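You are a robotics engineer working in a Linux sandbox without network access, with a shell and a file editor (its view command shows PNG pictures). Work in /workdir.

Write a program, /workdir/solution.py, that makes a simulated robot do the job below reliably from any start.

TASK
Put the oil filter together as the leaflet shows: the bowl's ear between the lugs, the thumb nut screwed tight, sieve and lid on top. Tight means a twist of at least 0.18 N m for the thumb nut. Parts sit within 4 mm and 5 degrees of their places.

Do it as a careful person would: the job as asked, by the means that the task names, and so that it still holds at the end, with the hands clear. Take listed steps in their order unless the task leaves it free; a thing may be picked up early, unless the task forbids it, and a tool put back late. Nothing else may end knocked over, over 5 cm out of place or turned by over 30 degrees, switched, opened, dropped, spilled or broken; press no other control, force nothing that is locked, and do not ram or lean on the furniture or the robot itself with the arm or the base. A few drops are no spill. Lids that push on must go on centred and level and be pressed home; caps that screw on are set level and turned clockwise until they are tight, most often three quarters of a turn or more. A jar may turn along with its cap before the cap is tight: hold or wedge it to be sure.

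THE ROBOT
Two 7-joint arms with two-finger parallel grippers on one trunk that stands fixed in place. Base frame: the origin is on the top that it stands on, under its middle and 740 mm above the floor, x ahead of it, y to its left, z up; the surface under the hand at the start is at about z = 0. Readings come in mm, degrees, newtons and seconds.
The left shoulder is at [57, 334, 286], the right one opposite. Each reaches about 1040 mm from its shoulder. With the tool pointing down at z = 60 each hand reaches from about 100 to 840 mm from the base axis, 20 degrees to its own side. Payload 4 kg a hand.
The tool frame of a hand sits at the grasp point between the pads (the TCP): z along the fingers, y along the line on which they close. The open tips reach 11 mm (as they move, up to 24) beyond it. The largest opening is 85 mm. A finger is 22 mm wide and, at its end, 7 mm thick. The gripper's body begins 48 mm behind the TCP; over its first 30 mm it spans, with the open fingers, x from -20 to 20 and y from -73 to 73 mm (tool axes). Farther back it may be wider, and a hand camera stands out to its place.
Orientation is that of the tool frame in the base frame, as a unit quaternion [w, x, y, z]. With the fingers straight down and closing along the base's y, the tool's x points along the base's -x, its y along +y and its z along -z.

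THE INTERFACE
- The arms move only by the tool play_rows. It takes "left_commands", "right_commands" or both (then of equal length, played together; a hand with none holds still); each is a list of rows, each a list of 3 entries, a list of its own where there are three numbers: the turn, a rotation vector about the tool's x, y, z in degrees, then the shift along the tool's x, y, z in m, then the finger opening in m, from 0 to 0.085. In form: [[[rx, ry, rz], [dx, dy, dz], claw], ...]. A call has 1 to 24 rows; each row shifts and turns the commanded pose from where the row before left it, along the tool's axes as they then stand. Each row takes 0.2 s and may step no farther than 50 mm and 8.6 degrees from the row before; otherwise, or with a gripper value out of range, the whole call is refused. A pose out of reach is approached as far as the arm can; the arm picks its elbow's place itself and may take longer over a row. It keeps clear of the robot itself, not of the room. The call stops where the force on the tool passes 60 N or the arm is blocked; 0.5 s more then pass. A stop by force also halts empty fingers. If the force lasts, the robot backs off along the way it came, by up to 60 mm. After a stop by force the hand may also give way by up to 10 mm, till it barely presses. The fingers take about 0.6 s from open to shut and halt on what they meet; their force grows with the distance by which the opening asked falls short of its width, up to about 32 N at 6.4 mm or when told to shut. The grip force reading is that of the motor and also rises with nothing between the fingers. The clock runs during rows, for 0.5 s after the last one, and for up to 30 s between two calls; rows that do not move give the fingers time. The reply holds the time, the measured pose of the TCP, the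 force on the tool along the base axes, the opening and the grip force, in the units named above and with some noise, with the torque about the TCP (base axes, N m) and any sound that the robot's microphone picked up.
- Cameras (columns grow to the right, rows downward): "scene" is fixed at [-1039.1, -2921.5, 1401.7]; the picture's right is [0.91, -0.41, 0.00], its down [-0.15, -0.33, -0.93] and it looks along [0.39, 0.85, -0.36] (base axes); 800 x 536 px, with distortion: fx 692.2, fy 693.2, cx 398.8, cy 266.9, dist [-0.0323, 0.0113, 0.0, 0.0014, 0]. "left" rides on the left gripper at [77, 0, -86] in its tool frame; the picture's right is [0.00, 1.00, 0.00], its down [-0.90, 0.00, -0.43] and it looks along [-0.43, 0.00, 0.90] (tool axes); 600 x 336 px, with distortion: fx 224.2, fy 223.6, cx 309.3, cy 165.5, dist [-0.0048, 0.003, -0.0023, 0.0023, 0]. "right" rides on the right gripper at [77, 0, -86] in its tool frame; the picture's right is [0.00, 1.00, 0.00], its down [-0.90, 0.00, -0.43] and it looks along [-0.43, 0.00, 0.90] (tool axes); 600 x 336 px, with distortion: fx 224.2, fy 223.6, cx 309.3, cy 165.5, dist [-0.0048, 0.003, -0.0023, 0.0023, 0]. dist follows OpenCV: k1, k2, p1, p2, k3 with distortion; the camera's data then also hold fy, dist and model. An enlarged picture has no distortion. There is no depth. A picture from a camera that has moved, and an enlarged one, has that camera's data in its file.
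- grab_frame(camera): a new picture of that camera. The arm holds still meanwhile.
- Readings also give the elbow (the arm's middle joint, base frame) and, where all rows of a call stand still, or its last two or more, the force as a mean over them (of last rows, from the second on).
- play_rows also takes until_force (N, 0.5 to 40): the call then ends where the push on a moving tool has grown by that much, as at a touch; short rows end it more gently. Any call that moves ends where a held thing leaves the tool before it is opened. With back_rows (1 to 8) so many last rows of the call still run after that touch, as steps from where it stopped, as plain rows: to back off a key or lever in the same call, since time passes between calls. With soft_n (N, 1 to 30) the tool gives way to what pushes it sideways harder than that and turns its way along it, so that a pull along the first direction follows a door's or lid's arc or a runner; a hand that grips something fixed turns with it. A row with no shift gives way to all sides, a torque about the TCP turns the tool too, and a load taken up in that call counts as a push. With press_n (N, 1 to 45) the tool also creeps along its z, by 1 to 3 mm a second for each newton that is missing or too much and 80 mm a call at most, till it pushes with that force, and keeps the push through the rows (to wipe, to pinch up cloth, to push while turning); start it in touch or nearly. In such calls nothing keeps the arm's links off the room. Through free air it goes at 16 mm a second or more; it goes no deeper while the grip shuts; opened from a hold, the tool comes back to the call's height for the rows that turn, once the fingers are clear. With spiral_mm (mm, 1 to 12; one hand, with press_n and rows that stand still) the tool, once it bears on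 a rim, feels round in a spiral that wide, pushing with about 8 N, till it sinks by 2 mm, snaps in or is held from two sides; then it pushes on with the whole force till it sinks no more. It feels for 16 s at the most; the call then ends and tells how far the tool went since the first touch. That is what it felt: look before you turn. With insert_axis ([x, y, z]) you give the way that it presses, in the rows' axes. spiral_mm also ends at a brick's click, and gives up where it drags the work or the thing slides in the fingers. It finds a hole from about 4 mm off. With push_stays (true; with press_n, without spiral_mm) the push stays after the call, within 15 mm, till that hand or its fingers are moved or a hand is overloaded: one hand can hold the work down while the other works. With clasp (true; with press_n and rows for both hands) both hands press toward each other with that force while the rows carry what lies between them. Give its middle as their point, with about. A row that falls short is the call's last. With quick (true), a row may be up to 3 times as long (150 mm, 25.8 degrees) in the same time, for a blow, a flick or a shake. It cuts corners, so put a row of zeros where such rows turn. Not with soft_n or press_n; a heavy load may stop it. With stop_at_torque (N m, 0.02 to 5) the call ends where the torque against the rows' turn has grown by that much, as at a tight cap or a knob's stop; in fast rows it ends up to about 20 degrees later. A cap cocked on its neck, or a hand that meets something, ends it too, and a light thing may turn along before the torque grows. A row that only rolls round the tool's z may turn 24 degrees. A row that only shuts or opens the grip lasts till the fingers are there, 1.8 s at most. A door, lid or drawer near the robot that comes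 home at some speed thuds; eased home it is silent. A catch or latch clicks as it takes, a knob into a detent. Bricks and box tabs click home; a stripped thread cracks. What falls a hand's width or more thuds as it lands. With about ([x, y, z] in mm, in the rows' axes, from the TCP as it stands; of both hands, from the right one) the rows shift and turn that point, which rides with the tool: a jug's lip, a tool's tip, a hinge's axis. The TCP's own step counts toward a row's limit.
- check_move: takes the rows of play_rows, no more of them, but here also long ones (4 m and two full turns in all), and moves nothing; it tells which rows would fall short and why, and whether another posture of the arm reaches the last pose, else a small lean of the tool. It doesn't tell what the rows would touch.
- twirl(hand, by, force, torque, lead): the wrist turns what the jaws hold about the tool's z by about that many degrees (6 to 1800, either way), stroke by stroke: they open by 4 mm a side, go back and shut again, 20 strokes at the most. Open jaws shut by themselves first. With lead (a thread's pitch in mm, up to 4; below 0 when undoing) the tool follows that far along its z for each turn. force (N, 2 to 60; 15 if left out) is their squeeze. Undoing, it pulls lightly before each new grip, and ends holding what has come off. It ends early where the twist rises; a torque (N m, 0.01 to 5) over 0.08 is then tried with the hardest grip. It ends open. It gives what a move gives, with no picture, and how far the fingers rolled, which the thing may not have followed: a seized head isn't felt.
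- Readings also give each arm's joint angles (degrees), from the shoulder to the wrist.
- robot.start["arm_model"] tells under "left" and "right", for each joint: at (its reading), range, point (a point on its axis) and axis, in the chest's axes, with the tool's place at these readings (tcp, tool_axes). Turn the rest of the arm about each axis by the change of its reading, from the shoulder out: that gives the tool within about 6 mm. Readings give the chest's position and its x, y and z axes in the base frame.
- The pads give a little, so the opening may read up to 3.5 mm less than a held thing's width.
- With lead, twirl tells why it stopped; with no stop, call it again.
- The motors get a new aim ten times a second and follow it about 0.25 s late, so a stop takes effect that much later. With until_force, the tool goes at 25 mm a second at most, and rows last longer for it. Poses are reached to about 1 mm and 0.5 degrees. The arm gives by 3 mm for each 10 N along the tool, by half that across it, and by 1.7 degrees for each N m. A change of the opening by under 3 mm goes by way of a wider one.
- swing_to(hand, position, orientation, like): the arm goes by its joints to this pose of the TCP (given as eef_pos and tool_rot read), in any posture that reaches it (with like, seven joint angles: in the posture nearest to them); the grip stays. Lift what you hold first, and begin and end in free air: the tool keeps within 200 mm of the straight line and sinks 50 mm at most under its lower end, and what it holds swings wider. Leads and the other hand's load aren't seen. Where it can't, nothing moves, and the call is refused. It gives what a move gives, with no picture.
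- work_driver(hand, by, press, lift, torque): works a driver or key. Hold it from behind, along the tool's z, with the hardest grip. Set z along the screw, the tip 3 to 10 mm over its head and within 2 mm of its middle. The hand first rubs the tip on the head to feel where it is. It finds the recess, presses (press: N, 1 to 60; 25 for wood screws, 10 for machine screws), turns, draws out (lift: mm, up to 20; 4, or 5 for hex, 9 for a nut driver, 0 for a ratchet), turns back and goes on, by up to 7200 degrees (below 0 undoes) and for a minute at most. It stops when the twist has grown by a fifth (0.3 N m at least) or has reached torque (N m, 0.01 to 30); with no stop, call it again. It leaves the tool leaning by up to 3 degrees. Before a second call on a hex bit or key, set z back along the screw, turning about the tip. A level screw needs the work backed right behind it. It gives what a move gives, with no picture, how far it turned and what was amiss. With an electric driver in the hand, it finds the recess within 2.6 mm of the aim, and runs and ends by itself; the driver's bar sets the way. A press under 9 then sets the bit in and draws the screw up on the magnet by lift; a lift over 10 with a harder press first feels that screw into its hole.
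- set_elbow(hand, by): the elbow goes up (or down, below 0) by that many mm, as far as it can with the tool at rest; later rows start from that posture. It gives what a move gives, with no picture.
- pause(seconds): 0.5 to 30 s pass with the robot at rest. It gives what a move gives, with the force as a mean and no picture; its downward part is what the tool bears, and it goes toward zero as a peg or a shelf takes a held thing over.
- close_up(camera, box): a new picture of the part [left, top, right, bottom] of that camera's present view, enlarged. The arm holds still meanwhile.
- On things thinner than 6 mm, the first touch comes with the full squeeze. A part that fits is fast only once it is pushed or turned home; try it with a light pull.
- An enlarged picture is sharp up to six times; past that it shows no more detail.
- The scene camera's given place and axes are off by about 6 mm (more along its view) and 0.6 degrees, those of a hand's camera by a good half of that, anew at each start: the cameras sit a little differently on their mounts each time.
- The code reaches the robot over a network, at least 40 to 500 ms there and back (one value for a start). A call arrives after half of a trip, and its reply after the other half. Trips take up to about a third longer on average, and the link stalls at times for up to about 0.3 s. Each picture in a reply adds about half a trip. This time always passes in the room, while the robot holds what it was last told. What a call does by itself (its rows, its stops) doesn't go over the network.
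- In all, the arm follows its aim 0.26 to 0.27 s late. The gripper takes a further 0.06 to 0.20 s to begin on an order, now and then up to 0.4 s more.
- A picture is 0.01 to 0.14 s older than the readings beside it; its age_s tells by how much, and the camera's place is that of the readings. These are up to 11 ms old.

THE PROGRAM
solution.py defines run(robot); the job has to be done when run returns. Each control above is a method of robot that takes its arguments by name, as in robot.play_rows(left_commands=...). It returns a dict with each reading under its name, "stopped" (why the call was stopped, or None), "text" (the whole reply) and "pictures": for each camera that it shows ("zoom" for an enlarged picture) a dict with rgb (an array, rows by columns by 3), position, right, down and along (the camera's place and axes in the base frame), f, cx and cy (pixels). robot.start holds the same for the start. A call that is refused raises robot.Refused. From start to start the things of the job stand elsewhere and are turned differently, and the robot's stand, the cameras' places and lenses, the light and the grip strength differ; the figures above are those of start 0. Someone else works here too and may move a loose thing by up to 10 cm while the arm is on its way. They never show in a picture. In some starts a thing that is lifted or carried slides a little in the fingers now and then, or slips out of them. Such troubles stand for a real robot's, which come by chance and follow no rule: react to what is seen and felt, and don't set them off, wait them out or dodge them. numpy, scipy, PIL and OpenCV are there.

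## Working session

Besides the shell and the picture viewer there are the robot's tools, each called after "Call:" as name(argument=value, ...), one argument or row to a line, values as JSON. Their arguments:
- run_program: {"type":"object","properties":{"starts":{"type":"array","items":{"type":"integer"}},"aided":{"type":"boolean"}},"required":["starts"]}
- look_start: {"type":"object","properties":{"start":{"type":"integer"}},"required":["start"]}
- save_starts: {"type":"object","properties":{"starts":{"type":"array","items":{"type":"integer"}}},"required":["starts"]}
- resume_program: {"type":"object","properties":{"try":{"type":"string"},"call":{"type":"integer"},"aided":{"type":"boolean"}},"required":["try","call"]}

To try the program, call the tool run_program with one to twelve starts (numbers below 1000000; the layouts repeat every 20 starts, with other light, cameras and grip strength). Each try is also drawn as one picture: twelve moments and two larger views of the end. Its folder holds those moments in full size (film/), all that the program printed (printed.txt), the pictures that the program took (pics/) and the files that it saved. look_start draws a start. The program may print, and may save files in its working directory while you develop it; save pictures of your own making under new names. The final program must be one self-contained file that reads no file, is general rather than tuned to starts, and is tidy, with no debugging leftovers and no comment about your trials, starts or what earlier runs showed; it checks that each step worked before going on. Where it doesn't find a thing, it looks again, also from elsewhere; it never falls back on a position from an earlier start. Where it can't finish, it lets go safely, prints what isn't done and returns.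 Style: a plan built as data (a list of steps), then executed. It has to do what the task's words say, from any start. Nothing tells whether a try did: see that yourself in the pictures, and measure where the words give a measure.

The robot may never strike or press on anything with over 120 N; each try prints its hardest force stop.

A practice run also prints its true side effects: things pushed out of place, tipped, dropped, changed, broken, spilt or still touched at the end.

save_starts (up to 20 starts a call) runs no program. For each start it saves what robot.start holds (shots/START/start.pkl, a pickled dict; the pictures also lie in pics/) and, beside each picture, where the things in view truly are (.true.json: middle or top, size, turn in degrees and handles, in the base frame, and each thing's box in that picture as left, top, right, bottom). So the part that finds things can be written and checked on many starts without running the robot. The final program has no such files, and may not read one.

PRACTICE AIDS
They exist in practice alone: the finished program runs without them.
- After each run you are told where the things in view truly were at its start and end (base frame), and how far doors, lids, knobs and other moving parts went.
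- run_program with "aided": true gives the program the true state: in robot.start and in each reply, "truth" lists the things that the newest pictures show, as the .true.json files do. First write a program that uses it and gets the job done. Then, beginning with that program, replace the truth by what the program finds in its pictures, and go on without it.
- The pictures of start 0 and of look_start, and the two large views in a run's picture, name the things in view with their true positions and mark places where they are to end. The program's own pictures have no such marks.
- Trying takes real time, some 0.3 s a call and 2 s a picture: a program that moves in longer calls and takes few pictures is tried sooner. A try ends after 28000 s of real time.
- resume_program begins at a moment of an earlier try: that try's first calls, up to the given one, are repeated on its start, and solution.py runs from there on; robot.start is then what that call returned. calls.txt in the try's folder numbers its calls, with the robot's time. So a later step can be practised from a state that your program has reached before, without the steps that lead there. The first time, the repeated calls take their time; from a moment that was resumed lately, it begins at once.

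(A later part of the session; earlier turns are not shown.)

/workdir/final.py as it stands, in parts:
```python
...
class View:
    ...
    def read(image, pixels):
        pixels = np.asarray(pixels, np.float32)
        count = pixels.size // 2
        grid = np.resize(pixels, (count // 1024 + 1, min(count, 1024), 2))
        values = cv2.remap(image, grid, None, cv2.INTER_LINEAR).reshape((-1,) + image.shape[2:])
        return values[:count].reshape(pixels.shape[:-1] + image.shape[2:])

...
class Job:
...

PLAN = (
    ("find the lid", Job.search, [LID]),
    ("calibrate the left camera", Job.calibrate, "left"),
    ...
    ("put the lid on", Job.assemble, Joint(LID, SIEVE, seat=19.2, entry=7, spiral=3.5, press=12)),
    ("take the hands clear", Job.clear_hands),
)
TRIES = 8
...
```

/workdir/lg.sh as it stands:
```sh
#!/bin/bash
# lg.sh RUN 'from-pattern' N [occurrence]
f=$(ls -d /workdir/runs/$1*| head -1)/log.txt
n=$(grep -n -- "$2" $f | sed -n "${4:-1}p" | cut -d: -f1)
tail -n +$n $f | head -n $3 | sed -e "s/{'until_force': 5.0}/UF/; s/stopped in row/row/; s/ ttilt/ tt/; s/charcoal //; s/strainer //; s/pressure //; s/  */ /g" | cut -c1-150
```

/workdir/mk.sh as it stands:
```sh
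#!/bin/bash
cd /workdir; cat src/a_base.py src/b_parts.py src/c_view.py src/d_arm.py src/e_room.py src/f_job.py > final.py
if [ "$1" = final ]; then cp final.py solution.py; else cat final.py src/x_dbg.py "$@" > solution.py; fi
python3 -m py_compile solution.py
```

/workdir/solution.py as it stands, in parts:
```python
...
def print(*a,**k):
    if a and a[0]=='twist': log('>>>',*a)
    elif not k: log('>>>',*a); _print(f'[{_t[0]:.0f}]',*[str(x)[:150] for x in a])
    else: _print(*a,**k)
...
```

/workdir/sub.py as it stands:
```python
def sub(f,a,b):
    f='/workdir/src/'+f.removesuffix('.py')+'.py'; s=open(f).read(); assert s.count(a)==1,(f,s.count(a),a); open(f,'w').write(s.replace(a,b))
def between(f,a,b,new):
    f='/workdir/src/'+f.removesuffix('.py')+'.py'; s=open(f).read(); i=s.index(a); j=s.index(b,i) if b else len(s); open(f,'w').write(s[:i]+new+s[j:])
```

View /workdir/v/a.png

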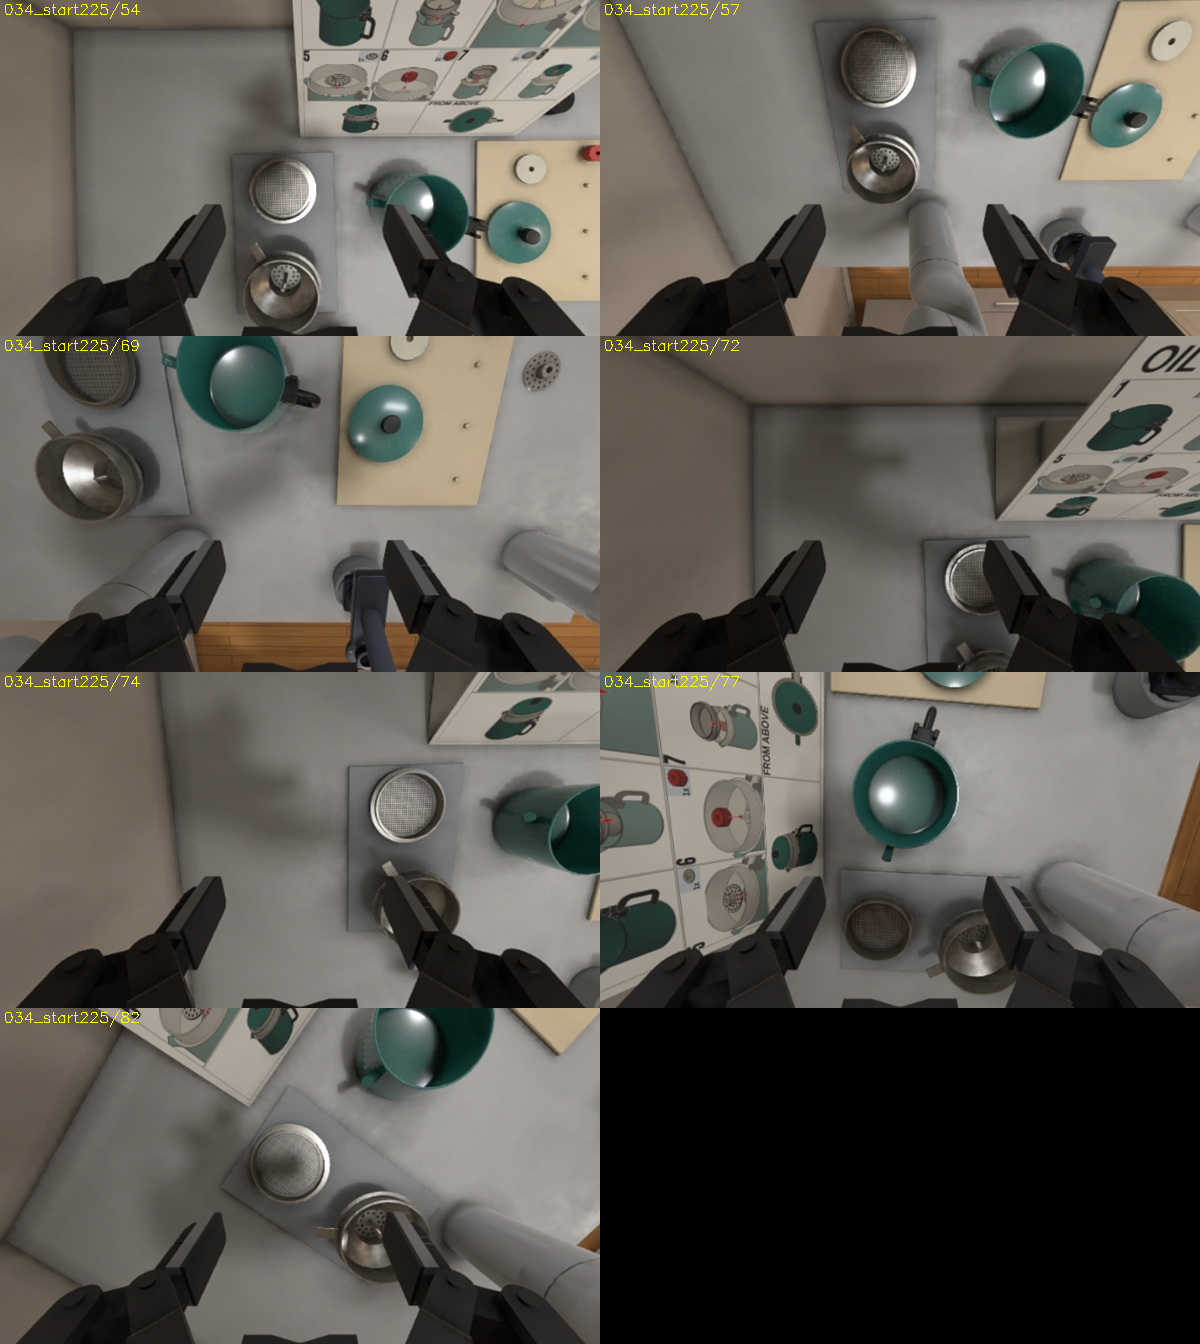

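```bash
cd /workdir; for d in runs/033_* runs/034_*; do echo -n "${d:5} "; sed -n '/^sits crumb sieve/,/-> axis/p' $d/log.txt | grep -E 'fit crumb.*tilt 0.0' | sed -E 's/.*\[([^]]*)\] tilt.*/[\1]/' | tr -s ' ' | tr '\n' ' '; echo; done; ./lg.sh 034_start248 '^place strainer' 150 | grep -E 'fit|spin|insert|STOP' | cut -c1-130 | head -70
```

```text
033_start218 [365.26 133.25 113.25] [364.87 134.9 112. ] [363.95 133.65 112.56] [364.36 132.67 112.51] 
033_start219 [175.38 136.34 113.81] [175.54 136.81 113.29] [175.64 136.46 113.65] [175.61 136.51 113.61] [175.53 136.79 113.53] 
033_start220 [385.58 262.71 113.41] [385.43 263.06 113. ] [384.9 263.06 112.89] [384.96 262.41 112.75] 
033_start221 [364.01 229.96 113.53] [363.78 230.32 113.34] [363.21 229.66 113.31] [363.48 229.16 113. ] 
033_start222 [263.31 267.81 113.44] [263.1 267.25 113.43] [264. 267.08 113.4 ] [263.93 268. 113.9 ] 
033_start223 [409.39 142.71 113.5 ] [408.96 143.68 112.75] [408.9 143.17 113.18] [408.92 142.6 112.85] 
034_start224 [346.94 265.29 112.77] [346.18 266.94 111.91] [344.71 265.86 111.48] [345.48 264.08 111.5 ] 
034_start225 [350.2 194.85 113.58] [349.99 195.63 112.84] [349.62 195.06 113.59] [349.88 194.34 113.37] 
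034_start226 [266.9 259.79 113.18] [266.34 260.48 112.28] [266. 259.58 112.58] [266.61 258.86 112.71] 
034_start227 [381.73 140.22 114.12] [381.74 140.03 114.2 ] [382.19 139.73 114.47] [382.53 140.62 114.7 ] 
034_start228 [217.85 240.32 113.17] [217.83 240.99 112.53] [216.97 240.75 112.32] [217.04 239.89 112.23] 
034_start229 [257.06 247. 113.34] [256.77 247.21 112.74] [256.88 246.91 112.76] [256.87 246.92 112.75] [256.95 247.02 113.62] 
034_start230 [305.14 226.95 113.45] [304.7 227.32 113.23] [304.37 227.04 112.99] [304.49 226.52 112.86] 
034_start231 [183.91 156.14 113.56] [183.86 156.77 112.74] [183.74 156.27 113.29] [184.02 156.21 113.88] 
034_start232 [303.2 166.52 112.87] [302.79 167.14 112.58] [302.34 166.74 112.62] [302.19 166.26 112.41] 
034_start233 [364.12 195.4 113.34] [363.8 195.87 113.19] [363.87 195.24 113.26] [364.38 195.09 113.22] 
034_start247 [382.92 140.47 113.35] [382.65 141.44 112.8 ] [382.34 140.69 113.12] [382.66 140.44 113.16] 
034_start248 [216.22 240.41 114.27] [216.47 240.8 113.84] [215.91 240.39 113.76] [216.06 240.07 113.52] 
 fit bowl [349.77 272.1 132.04] tilt 0.4 spin -3.45 sup 0.72 seen 0.26 
 spin bowl -2.78
 fit oil pot [215.1 239.38 -0.75] tilt 0.4 spin -3.53 sup 0.63 seen 0.50 
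 fit oil pot [216.25 238.66 0.06] tilt 0.0 spin -3.53 sup 0.62 seen 0.49 
 spin oil pot None
 fit bowl [215.79 240.3 59.89] tilt 0.6 spin -3.31 sup 0.71 seen 0.26 
 spin bowl -3.49
insert bowl 
 #82 l play 14 UF t=185.6 [216.6 230.8 117. ] roll -54 lean 20.1 w 7.9 F [ 0.5 0.2 -1.4] T [ 0.02 -0.02 0.01] J [ 40 18 -14 136 21
 -> insert False
 fit bowl [349.06 270.08 133.67] tilt 1.1 spin -3.53 sup 0.71 seen 0.26 
 spin bowl -3.19
 fit oil pot [214.6 239.47 -1.03] tilt 0.4 spin -3.52 sup 0.64 seen 0.49 
 fit oil pot [215.96 238.61 -0.01] tilt 0.0 spin -3.53 sup 0.63 seen 0.49 
 spin oil pot None
 fit bowl [216.56 239.16 61.99] tilt 0.5 spin -5.09 sup 0.69 seen 0.26 
 spin bowl -4.98
insert bowl 
 #91 l play 15 UF t=201.0 [216.5 229.6 117.8] roll -56 lean 20.7 w 7.9 F [ 0. -0.2 0.4] T [-0.05 -0.11 -0.02] J [ 40 18 -16 136 22
 -> insert False
 fit bowl [350.29 270.83 132.23] tilt 0.1 spin -3.53 sup 0.73 seen 0.25 
 spin bowl -3.54
 fit oil pot [215.73 239.41 -0.27] tilt 0.3 spin -3.53 sup 0.65 seen 0.50 
 fit oil pot [216.5 238.6 0.37] tilt 0.0 spin -3.53 sup 0.65 seen 0.49 
 spin oil pot None
 fit bowl [216.51 236.11 58.4 ] tilt 1.5 spin -1.98 sup 0.72 seen 0.27 
 spin bowl 0.47
 fit bowl [216.62 237.81 60.56] tilt 0.2 spin -2.11 sup 0.70 seen 0.25 
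 spin bowl -2.08
insert bowl 
 #103 l play 14 UF t=219.2 [215.8 229.5 117.8] roll -55 lean 22.3 w 7.9 F [-0.9 -0.7 0. ] T [-0.01 -0.13 -0.02] J [ 40 19 -17 135 
 -> insert False
 fit bowl [350.18 264.63 134.3 ] tilt 0.0 spin -3.14 sup 0.72 seen 0.24 
 spin bowl -4.29
 fit oil pot [215.18 239.91 -0.83] tilt 0.5 spin -3.52 sup 0.64 seen 0.48 
 fit oil pot [216.35 238.84 0.13] tilt 0.0 spin -3.53 sup 0.63 seen 0.47 
 spin oil pot None
 fit bowl [217.01 237.98 62.04] tilt 0.3 spin -3.75 sup 0.81 seen 0.25 
 spin bowl -3.46
insert bowl 
 #112 l play 14 UF t=233.5 [216.8 229.9 117.8] roll -56 lean 22.7 w 7.9 F [-0.8 -0.6 0.4] T [-0.06 -0.15 -0.03] J [ 39 20 -18 135 
 -> insert False
 fit bowl [349.63 266.67 134.8 ] tilt 0.5 spin -3.44 sup 0.75 seen 0.23 
 spin bowl -2.57
 fit oil pot [214.85 239.37 -0.49] tilt 0.4 spin -3.53 sup 0.63 seen 0.47 
 fit oil pot [216.25 238.69 0.37] tilt 0.0 spin -3.53 sup 0.59 seen 0.47 
 spin oil pot None
 fit bowl [217.65 240.21 61.62] tilt 1.0 spin -6.51 sup 0.68 seen 0.23 
 spin bowl -8.23
 fit bowl [214.85 237.53 59.05] tilt 1.3 spin -6.68 sup 0.70 seen 0.26 
 spin bowl -3.83
insert bowl 
 #123 l play 15 UF t=250.9 [215.2 229.3 117.7] roll -61 lean 23.5 w 7.9 F [-0.6 0.5 1. ] T [-0.04 -0.12 0.01] J [ 40 20 -20 135 26
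 -> insert False
 fit bowl [351.99 260.55 134.57] tilt 0.3 spin -3.58 sup 0.76 seen 0.26 
 spin bowl -3.56
 fit oil pot [217.79 240.11 1.17] tilt 0.8 spin -3.53 sup 0.63 seen 0.47 
 fit oil pot [217.62 238.45 2.02] tilt 0.0 spin -3.53 sup 0.60 seen 0.46 
```

```bash
cd /workdir; python3 - <<'EOF'
from sub import *
sub('f_job','PLAN = (\n','PLAN = [\n')
sub('f_job','''    ("take the hands clear", Job.clear_hands),
)''','''    ("take the hands clear", Job.clear_hands),
]''')
EOF
./mk.sh final; cmp solution.py final.py && echo same; wc -l solution.py; awk 'length>120' solution.py; grep -n -i -E 'open\(|pickle|truth|debug|trial|start [0-9]|TODO|import ' solution.py; grep -n 'print(' solution.py; python3 -m pyflakes solution.py 2>&1 | head; python3 - <<'EOF'
import ast,re
s=open('/workdir/solution.py').read(); t=ast.parse(s)
names=[n.name for n in ast.walk(t) if isinstance(n,(ast.FunctionDef,ast.ClassDef))]+[x.id for n in t.body if isinstance(n,ast.Assign) for tg in n.targets for x in ast.walk(tg) if isinstance(x,ast.Name)]
print('unused:',[n for n in names if len(re.findall(r'\b'+n+r'\b',s))<2])
EOF
md5sum solution.py
```

```text
same
1717 solution.py
7:from contextlib import suppress
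8:from dataclasses import astuple, dataclass
9:from itertools import product
11:import cv2
12:import numpy as np
13:from scipy.spatial.transform import Rotation
1626:        print(f"The nut was tightened to {max(twists):.2f} N m.")
1704:            print(f"{name}: {hitch}")
1715:            print("Not done: " + "; ".join(name for name, *_ in PLAN[index:]))
1717:    print("The oil filter is put together.")
python3.13: No module named pyflakes
unused: ['run', '__matmul__']
2c824586451ad963fc6265963673ac69  solution.py
```

Call:
run_program(
  starts=[1234,1235,1236,1237,1238,1239,1240,1241,1242,1243,1245,1248],
)

```text
start 1234: the program ran to its end; ended at 769 s after 377 calls; force stops 0; side effects: none; picture: runs/035_start1234/film.png
truly, at the start (base frame, mm): oil pot middle [316.0, 182.0, 56.0], turned -150.0 degrees; strainer bowl middle [285.0, 457.0, 49.0], turned 36.0 degrees; felt disc middle [312.0, -168.0, 12.0], turned 120.0 degrees; charcoal cartridge middle [123.0, -36.0, 11.0], turned 163.0 degrees; pressure plate middle [535.0, -187.0, 12.0], turned 165.0 degrees; crumb sieve middle [440.0, 462.0, 21.0], turned -86.0 degrees; oil pot lid middle [345.0, -26.0, 27.0], turned -90.0 degrees; thumb nut middle [480.0, -94.0, 17.0], turned 111.0 degrees; beige prep board middle [365.0, -81.0, 7.0], turned -90.0 degrees; oil filter leaflet middle [635.0, 243.0, 133.0], turned -90.0 degrees
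truly, at the end (base frame, mm): oil pot middle [316.0, 182.0, 56.0], turned -151.0 degrees; strainer bowl middle [314.0, 180.0, 85.0], turned -152.0 degrees; crumb sieve middle [326.0, 185.0, 127.0], turned -129.0 degrees; oil pot lid middle [327.0, 187.0, 152.0], turned -75.0 degrees; grey prep board middle [352.0, 455.0, 4.0], turned -86.0 degrees
put the cartridge on the stud: the charcoal cartridge is no longer where it was
The nut was tightened to 0.40 N m.
set the sieve on the bowl: the crumb sieve isn't in its place
The oil filter is put together.

start 1235: the program ran to its end; ended at 794 s after 351 calls; force stops 0; side effects: none; picture: runs/035_start1235/film.png
truly, at the start (base frame, mm): oil pot middle [339.0, 228.0, 56.0], turned 23.0 degrees; strainer bowl middle [289.0, 515.0, 49.0], turned 30.0 degrees; charcoal cartridge middle [213.0, 41.0, 19.0], turned 19.0 degrees; pressure plate middle [367.0, -241.0, 7.0], turned 85.0 degrees; crumb sieve middle [444.0, 502.0, 21.0], turned -92.0 degrees; oil pot lid middle [345.0, 24.0, 27.0], turned -90.0 degrees; thumb nut middle [497.0, -111.0, 17.0], turned -90.0 degrees; oil filter leaflet middle [630.0, 234.0, 133.0], turned -90.0 degrees; beige prep board middle [365.0, -31.0, 7.0], turned -90.0 degrees
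truly, at the end (base frame, mm): oil pot middle [340.0, 228.0, 56.0], turned 23.0 degrees; strainer bowl middle [341.0, 229.0, 85.0], turned 22.0 degrees; felt disc middle [330.0, 223.0, 52.0], turned 174.0 degrees; charcoal cartridge middle [329.0, 224.0, 67.0], turned 52.0 degrees; crumb sieve middle [330.0, 223.0, 127.0], turned -143.0 degrees; oil pot lid middle [330.0, 223.0, 152.0], turned -67.0 degrees; grey prep board middle [356.0, 506.0, 4.0], turned -92.0 degrees
start the thumb nut on the stud: the fingers missed the thumb nut
The nut was tightened to 0.33 N m.
The oil filter is put together.

start 1236: the program ran to its end; ended at 754 s after 340 calls; force stops 0; side effects: none; picture: runs/035_start1236/film.png
truly, at the start (base frame, mm): oil pot middle [373.0, 241.0, 56.0], turned -175.0 degrees; strainer bowl middle [275.0, 517.0, 49.0], turned 22.0 degrees; felt disc middle [377.0, -176.0, 9.0], turned -106.0 degrees; charcoal cartridge middle [168.0, 216.0, 11.0], turned -2.0 degrees; pressure plate middle [113.0, 2.0, 7.0], turned -165.0 degrees; crumb sieve middle [426.0, 483.0, 21.0], turned -100.0 degrees; oil pot lid middle [345.0, 24.0, 27.0], turned -90.0 degrees; thumb nut middle [497.0, -111.0, 17.0], turned -90.0 degrees; oil filter leaflet middle [630.0, 234.0, 133.0], turned -90.0 degrees; beige prep board middle [365.0, -31.0, 7.0], turned -90.0 degrees; grey prep board middle [340.0, 498.0, 4.0], turned -100.0 degrees
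truly, at the end (base frame, mm): oil pot middle [374.0, 242.0, 56.0], turned -175.0 degrees; strainer bowl middle [373.0, 242.0, 85.0], turned -176.0 degrees; felt disc middle [386.0, 243.0, 52.0], turned -79.0 degrees; charcoal cartridge middle [385.0, 243.0, 67.0], turned -24.0 degrees; crumb sieve middle [386.0, 242.0, 127.0], turned -138.0 degrees; oil pot lid middle [386.0, 242.0, 152.0], turned -54.0 degrees; thumb nut middle [386.0, 243.0, 100.0], turned 19.0 degrees; grey prep board middle [340.0, 498.0, 4.0], turned -100.0 degrees
put the felt disc on the stud: the fingers missed the felt disc
The nut was tightened to 0.51 N m.
The oil filter is put together.

start 1237: the program ran to its end; ended at 775 s after 336 calls; force stops 0; side effects: none; picture: runs/035_start1237/film.png
truly, at the start (base frame, mm): oil pot middle [364.0, 254.0, 56.0], turned -160.0 degrees; strainer bowl middle [274.0, 500.0, 49.0], turned 36.0 degrees; felt disc middle [214.0, -207.0, 4.0], turned 107.0 degrees; charcoal cartridge middle [459.0, 83.0, 19.0], turned 43.0 degrees; pressure plate middle [597.0, -96.0, 7.0], turned -157.0 degrees; crumb sieve middle [429.0, 505.0, 21.0], turned -86.0 degrees; oil pot lid middle [333.0, 11.0, 27.0], turned -91.0 degrees; thumb nut middle [479.0, -47.0, 17.0], turned -144.0 degrees; beige prep board middle [352.0, -44.0, 7.0], turned -91.0 degrees; oil filter leaflet middle [630.0, 234.0, 133.0], turned -90.0 degrees
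truly, at the end (base frame, mm): oil pot middle [364.0, 254.0, 56.0], turned -160.0 degrees; strainer bowl middle [362.0, 254.0, 85.0], turned -160.0 degrees; felt disc middle [375.0, 258.0, 52.0], turned 169.0 degrees; charcoal cartridge middle [376.0, 259.0, 67.0], turned 63.0 degrees; crumb sieve middle [374.0, 258.0, 127.0], turned -127.0 degrees; oil pot lid middle [375.0, 258.0, 152.0], turned -56.0 degrees; thumb nut middle [375.0, 259.0, 100.0], turned 33.0 degrees; grey prep board middle [341.0, 498.0, 4.0], turned -86.0 degrees
The nut was tightened to 0.34 N m.
The oil filter is put together.

start 1238: the program ran to its end; ended at 810 s after 347 calls; force stops 0; side effects: none; picture: runs/035_start1238/film.png
truly, at the start (base frame, mm): oil pot middle [353.0, 133.0, 56.0], turned -172.0 degrees; strainer bowl middle [277.0, 373.0, 49.0], turned -6.0 degrees; felt disc middle [116.0, -110.0, 4.0], turned 78.0 degrees; pressure plate middle [566.0, -183.0, 7.0], turned -20.0 degrees; crumb sieve middle [443.0, 381.0, 21.0], turned -92.0 degrees; oil pot lid middle [334.0, -62.0, 27.0], turned -169.0 degrees; thumb nut middle [497.0, -211.0, 17.0], turned -90.0 degrees; oil filter leaflet middle [630.0, 134.0, 133.0], turned -90.0 degrees; beige prep board middle [365.0, -131.0, 7.0], turned -90.0 degrees; grey prep board middle [355.0, 384.0, 4.0], turned -92.0 degrees
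truly, at the end (base frame, mm): oil pot middle [354.0, 136.0, 56.0], turned -171.0 degrees; strainer bowl middle [352.0, 135.0, 85.0], turned -173.0 degrees; felt disc middle [366.0, 136.0, 52.0], turned 52.0 degrees; charcoal cartridge middle [366.0, 137.0, 67.0], turned -105.0 degrees; pressure plate middle [365.0, 137.0, 84.0], turned 22.0 degrees; crumb sieve middle [365.0, 138.0, 127.0], turned -130.0 degrees; oil pot lid middle [366.0, 138.0, 152.0], turned -145.0 degrees; thumb nut middle [365.0, 137.0, 100.0], turned 55.0 degrees; grey prep board middle [355.0, 384.0, 4.0], turned -92.0 degrees
The nut was tightened to 0.38 N m.
The oil filter is put together.

start 1239: the program ran to its end; ended at 743 s after 346 calls; force stops 0; side effects: none; picture: runs/035_start1239/film.png
truly, at the start (base frame, mm): oil pot middle [164.0, 141.0, 56.0], turned 164.0 degrees; strainer bowl middle [294.0, 378.0, 49.0], turned 30.0 degrees; charcoal cartridge middle [431.0, -269.0, 17.0], turned -126.0 degrees; pressure plate middle [457.0, -27.0, 15.0], turned -70.0 degrees; crumb sieve middle [448.0, 365.0, 21.0], turned -92.0 degrees; oil pot lid middle [345.0, -76.0, 27.0], turned -90.0 degrees; thumb nut middle [497.0, -211.0, 17.0], turned -90.0 degrees; oil filter leaflet middle [630.0, 134.0, 133.0], turned -90.0 degrees; grey prep board middle [361.0, 368.0, 4.0], turned -92.0 degrees; beige prep board middle [365.0, -131.0, 7.0], turned -90.0 degrees
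truly, at the end (base frame, mm): oil pot middle [163.0, 141.0, 56.0], turned 164.0 degrees; strainer bowl middle [161.0, 141.0, 85.0], turned 162.0 degrees; felt disc middle [174.0, 137.0, 52.0], turned -27.0 degrees; charcoal cartridge middle [174.0, 137.0, 67.0], turned -71.0 degrees; pressure plate middle [174.0, 137.0, 84.0], turned -28.0 degrees; crumb sieve middle [174.0, 136.0, 127.0], turned -167.0 degrees; oil pot lid middle [175.0, 137.0, 152.0], turned -51.0 degrees; thumb nut middle [173.0, 137.0, 100.0], turned 92.0 degrees
The nut was tightened to 0.35 N m.
put the lid on: the oil pot lid has left the fingers
The oil filter is put together.

start 1240: the program ran to its end; ended at 778 s after 321 calls; force stops 0; side effects: none; picture: runs/035_start1240/film.png
truly, at the start (base frame, mm): oil pot middle [373.0, 264.0, 56.0], turned 169.0 degrees; strainer bowl middle [288.0, 480.0, 49.0], turned 31.0 degrees; felt disc middle [244.0, -224.0, 4.0], turned -48.0 degrees; charcoal cartridge middle [154.0, 59.0, 11.0], turned -141.0 degrees; pressure plate middle [467.0, 36.0, 15.0], turned 74.0 degrees; crumb sieve middle [442.0, 470.0, 21.0], turned -91.0 degrees; oil pot lid middle [345.0, 24.0, 27.0], turned -90.0 degrees; thumb nut middle [508.0, -118.0, 17.0], turned -70.0 degrees; oil filter leaflet middle [630.0, 234.0, 133.0], turned -90.0 degrees; beige prep board middle [365.0, -31.0, 7.0], turned -90.0 degrees; grey prep board middle [354.0, 471.0, 4.0], turned -91.0 degrees
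truly, at the end (base frame, mm): oil pot middle [374.0, 265.0, 56.0], turned 169.0 degrees; strainer bowl middle [372.0, 266.0, 85.0], turned 169.0 degrees; felt disc middle [385.0, 263.0, 52.0], turned 15.0 degrees; pressure plate middle [385.0, 263.0, 84.0], turned 102.0 degrees; crumb sieve middle [385.0, 262.0, 127.0], turned -118.0 degrees; oil pot lid middle [384.0, 263.0, 152.0], turned -55.0 degrees; thumb nut middle [385.0, 263.0, 100.0], turned 72.0 degrees; grey prep board middle [354.0, 471.0, 4.0], turned -91.0 degrees
The nut was tightened to 0.32 N m.
The oil filter is put together.

start 1241: the program ran to its end; ended at 744 s after 361 calls; force stops 0; side effects: none; picture: runs/035_start1241/film.png
truly, at the start (base frame, mm): oil pot middle [374.0, 230.0, 56.0], turned 2.0 degrees; strainer bowl middle [278.0, 485.0, 49.0], turned 42.0 degrees; felt disc middle [189.0, -111.0, 9.0], turned -123.0 degrees; charcoal cartridge middle [434.0, -233.0, 11.0], turned -123.0 degrees; pressure plate middle [312.0, -219.0, 7.0], turned 85.0 degrees; crumb sieve middle [432.0, 504.0, 21.0], turned -80.0 degrees; oil pot lid middle [345.0, 24.0, 27.0], turned -90.0 degrees; thumb nut middle [514.0, -34.0, 17.0], turned -116.0 degrees; oil filter leaflet middle [630.0, 234.0, 133.0], turned -90.0 degrees; beige prep board middle [365.0, -31.0, 7.0], turned -90.0 degrees; grey prep board middle [345.0, 489.0, 4.0], turned -80.0 degrees
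truly, at the end (base frame, mm): oil pot middle [374.0, 230.0, 56.0], turned 2.0 degrees; strainer bowl middle [377.0, 231.0, 85.0], turned 1.0 degrees; felt disc middle [364.0, 230.0, 52.0], turned -154.0 degrees; charcoal cartridge middle [364.0, 231.0, 67.0], turned -80.0 degrees; pressure plate middle [364.0, 231.0, 84.0], turned 116.0 degrees; crumb sieve middle [363.0, 231.0, 127.0], turned -122.0 degrees; oil pot lid middle [362.0, 231.0, 152.0], turned -58.0 degrees; thumb nut middle [363.0, 231.0, 100.0], turned -64.0 degrees; grey prep board middle [345.0, 489.0, 4.0], turned -80.0 degrees
put the felt disc on the stud: the felt disc can't be set in place as it is held
put the felt disc on the stud: the felt disc can't be set in place as it is held
The nut was tightened to 0.32 N m.
The oil filter is put together.

start 1242: the program ran to its end; ended at 816 s after 343 calls; force stops 0; side effects: none; picture: runs/035_start1242/film.png
truly, at the start (base frame, mm): oil pot middle [252.0, 265.0, 56.0], turned -169.0 degrees; strainer bowl middle [272.0, 524.0, 49.0], turned 26.0 degrees; charcoal cartridge middle [256.0, -150.0, 19.0], turned 116.0 degrees; pressure plate middle [602.0, -122.0, 7.0], turned -154.0 degrees; crumb sieve middle [425.0, 501.0, 21.0], turned -96.0 degrees; oil pot lid middle [345.0, 24.0, 27.0], turned -90.0 degrees; thumb nut middle [501.0, -22.0, 17.0], turned 152.0 degrees; beige prep board middle [365.0, -31.0, 7.0], turned -90.0 degrees; oil filter leaflet middle [630.0, 234.0, 133.0], turned -90.0 degrees; grey prep board middle [338.0, 510.0, 4.0], turned -96.0 degrees
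truly, at the end (base frame, mm): oil pot middle [252.0, 265.0, 56.0], turned -169.0 degrees; strainer bowl middle [250.0, 265.0, 85.0], turned -170.0 degrees; crumb sieve middle [264.0, 268.0, 127.0], turned -117.0 degrees; oil pot lid middle [264.0, 268.0, 152.0], turned -53.0 degrees; grey prep board middle [338.0, 510.0, 4.0], turned -96.0 degrees
The nut was tightened to 0.33 N m.
put the lid on: the oil pot lid has left the fingers
The oil filter is put together.

start 1243: the program ran to its end; ended at 864 s after 390 calls; force stops 0; side effects: none; picture: runs/035_start1243/film.png
truly, at the start (base frame, mm): oil pot middle [401.0, 135.0, 56.0], turned -131.0 degrees; strainer bowl middle [253.0, 415.0, 49.0], turned 96.0 degrees; felt disc middle [233.0, -236.0, 12.0], turned -48.0 degrees; charcoal cartridge middle [478.0, -312.0, 11.0], turned -134.0 degrees; pressure plate middle [446.0, -179.0, 15.0], turned -177.0 degrees; crumb sieve middle [430.0, 398.0, 21.0], turned -94.0 degrees; oil pot lid middle [345.0, -76.0, 27.0], turned -90.0 degrees; thumb nut middle [516.0, -156.0, 17.0], turned 162.0 degrees; oil filter leaflet middle [633.0, 147.0, 133.0], turned -90.0 degrees; beige prep board middle [365.0, -131.0, 7.0], turned -90.0 degrees; grey prep board middle [342.0, 405.0, 4.0], turned -94.0 degrees
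truly, at the end (base frame, mm): oil pot middle [401.0, 135.0, 56.0], turned -132.0 degrees; strainer bowl middle [400.0, 133.0, 85.0], turned -133.0 degrees; felt disc middle [410.0, 143.0, 52.0], turned -4.0 degrees; pressure plate middle [410.0, 142.0, 84.0], turned -145.0 degrees; crumb sieve middle [409.0, 142.0, 127.0], turned -140.0 degrees; oil pot lid middle [408.0, 143.0, 152.0], turned -72.0 degrees; thumb nut middle [410.0, 143.0, 100.0], turned 0.0 degrees; grey prep board middle [342.0, 405.0, 4.0], turned -94.0 degrees
calibrate the left camera: the views of the lid don't agree
put the cartridge on the stud: the charcoal cartridge is no longer where it was
put the cartridge on the stud: the charcoal cartridge has left the fingers
The nut was tightened to 0.38 N m.
The oil filter is put together.

start 1245: the program ran to its end; ended at 727 s after 326 calls; force stops 0; side effects: none; picture: runs/035_start1245/film.png
truly, at the start (base frame, mm): oil pot middle [345.0, 184.0, 56.0], turned -103.0 degrees; strainer bowl middle [225.0, 430.0, 49.0], turned 34.0 degrees; felt disc middle [418.0, -49.0, 12.0], turned 2.0 degrees; charcoal cartridge middle [551.0, -95.0, 11.0], turned 1.0 degrees; pressure plate middle [377.0, -270.0, 7.0], turned -178.0 degrees; crumb sieve middle [379.0, 427.0, 21.0], turned -88.0 degrees; oil pot lid middle [295.0, -26.0, 27.0], turned -90.0 degrees; thumb nut middle [447.0, -161.0, 17.0], turned -90.0 degrees; beige prep board middle [315.0, -81.0, 7.0], turned -90.0 degrees; oil filter leaflet middle [580.0, 184.0, 133.0], turned -90.0 degrees
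truly, at the end (base frame, mm): oil pot middle [346.0, 184.0, 56.0], turned -103.0 degrees; strainer bowl middle [345.0, 184.0, 85.0], turned -104.0 degrees; felt disc middle [349.0, 197.0, 52.0], turned 11.0 degrees; crumb sieve middle [348.0, 197.0, 127.0], turned -130.0 degrees; oil pot lid middle [349.0, 196.0, 152.0], turned -58.0 degrees; grey prep board middle [291.0, 425.0, 4.0], turned -88.0 degrees
set the bowl in the pot, its ear between the lugs: the strainer bowl is no longer where it was
The nut was tightened to 0.31 N m.
The oil filter is put together.

start 1248: the program ran to its end; ended at 727 s after 352 calls; force stops 0; side effects: none; picture: runs/035_start1248/film.png
truly, at the start (base frame, mm): oil pot middle [227.0, 238.0, 56.0], turned -4.0 degrees; strainer bowl middle [174.0, 462.0, 49.0], turned 172.0 degrees; felt disc middle [103.0, 60.0, 12.0], turned -132.0 degrees; charcoal cartridge middle [301.0, -89.0, 19.0], turned -52.0 degrees; pressure plate middle [312.0, -233.0, 7.0], turned -34.0 degrees; crumb sieve middle [342.0, 515.0, 21.0], turned -88.0 degrees; oil pot lid middle [245.0, 24.0, 27.0], turned -90.0 degrees; thumb nut middle [406.0, -92.0, 17.0], turned -104.0 degrees; beige prep board middle [265.0, -31.0, 7.0], turned -90.0 degrees; oil filter leaflet middle [530.0, 234.0, 133.0], turned -90.0 degrees
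truly, at the end (base frame, mm): oil pot middle [228.0, 238.0, 56.0], turned -4.0 degrees; strainer bowl middle [231.0, 239.0, 85.0], turned -5.0 degrees; felt disc middle [218.0, 239.0, 52.0], turned -98.0 degrees; charcoal cartridge middle [218.0, 239.0, 67.0], turned -30.0 degrees; pressure plate middle [217.0, 240.0, 84.0], turned 20.0 degrees; crumb sieve middle [217.0, 240.0, 127.0], turned 135.0 degrees; oil pot lid middle [217.0, 239.0, 152.0], turned -64.0 degrees; thumb nut middle [217.0, 240.0, 100.0], turned 5.0 degrees; grey prep board middle [254.0, 511.0, 4.0], turned -88.0 degrees
The nut was tightened to 0.34 N m.
The oil filter is put together.
```

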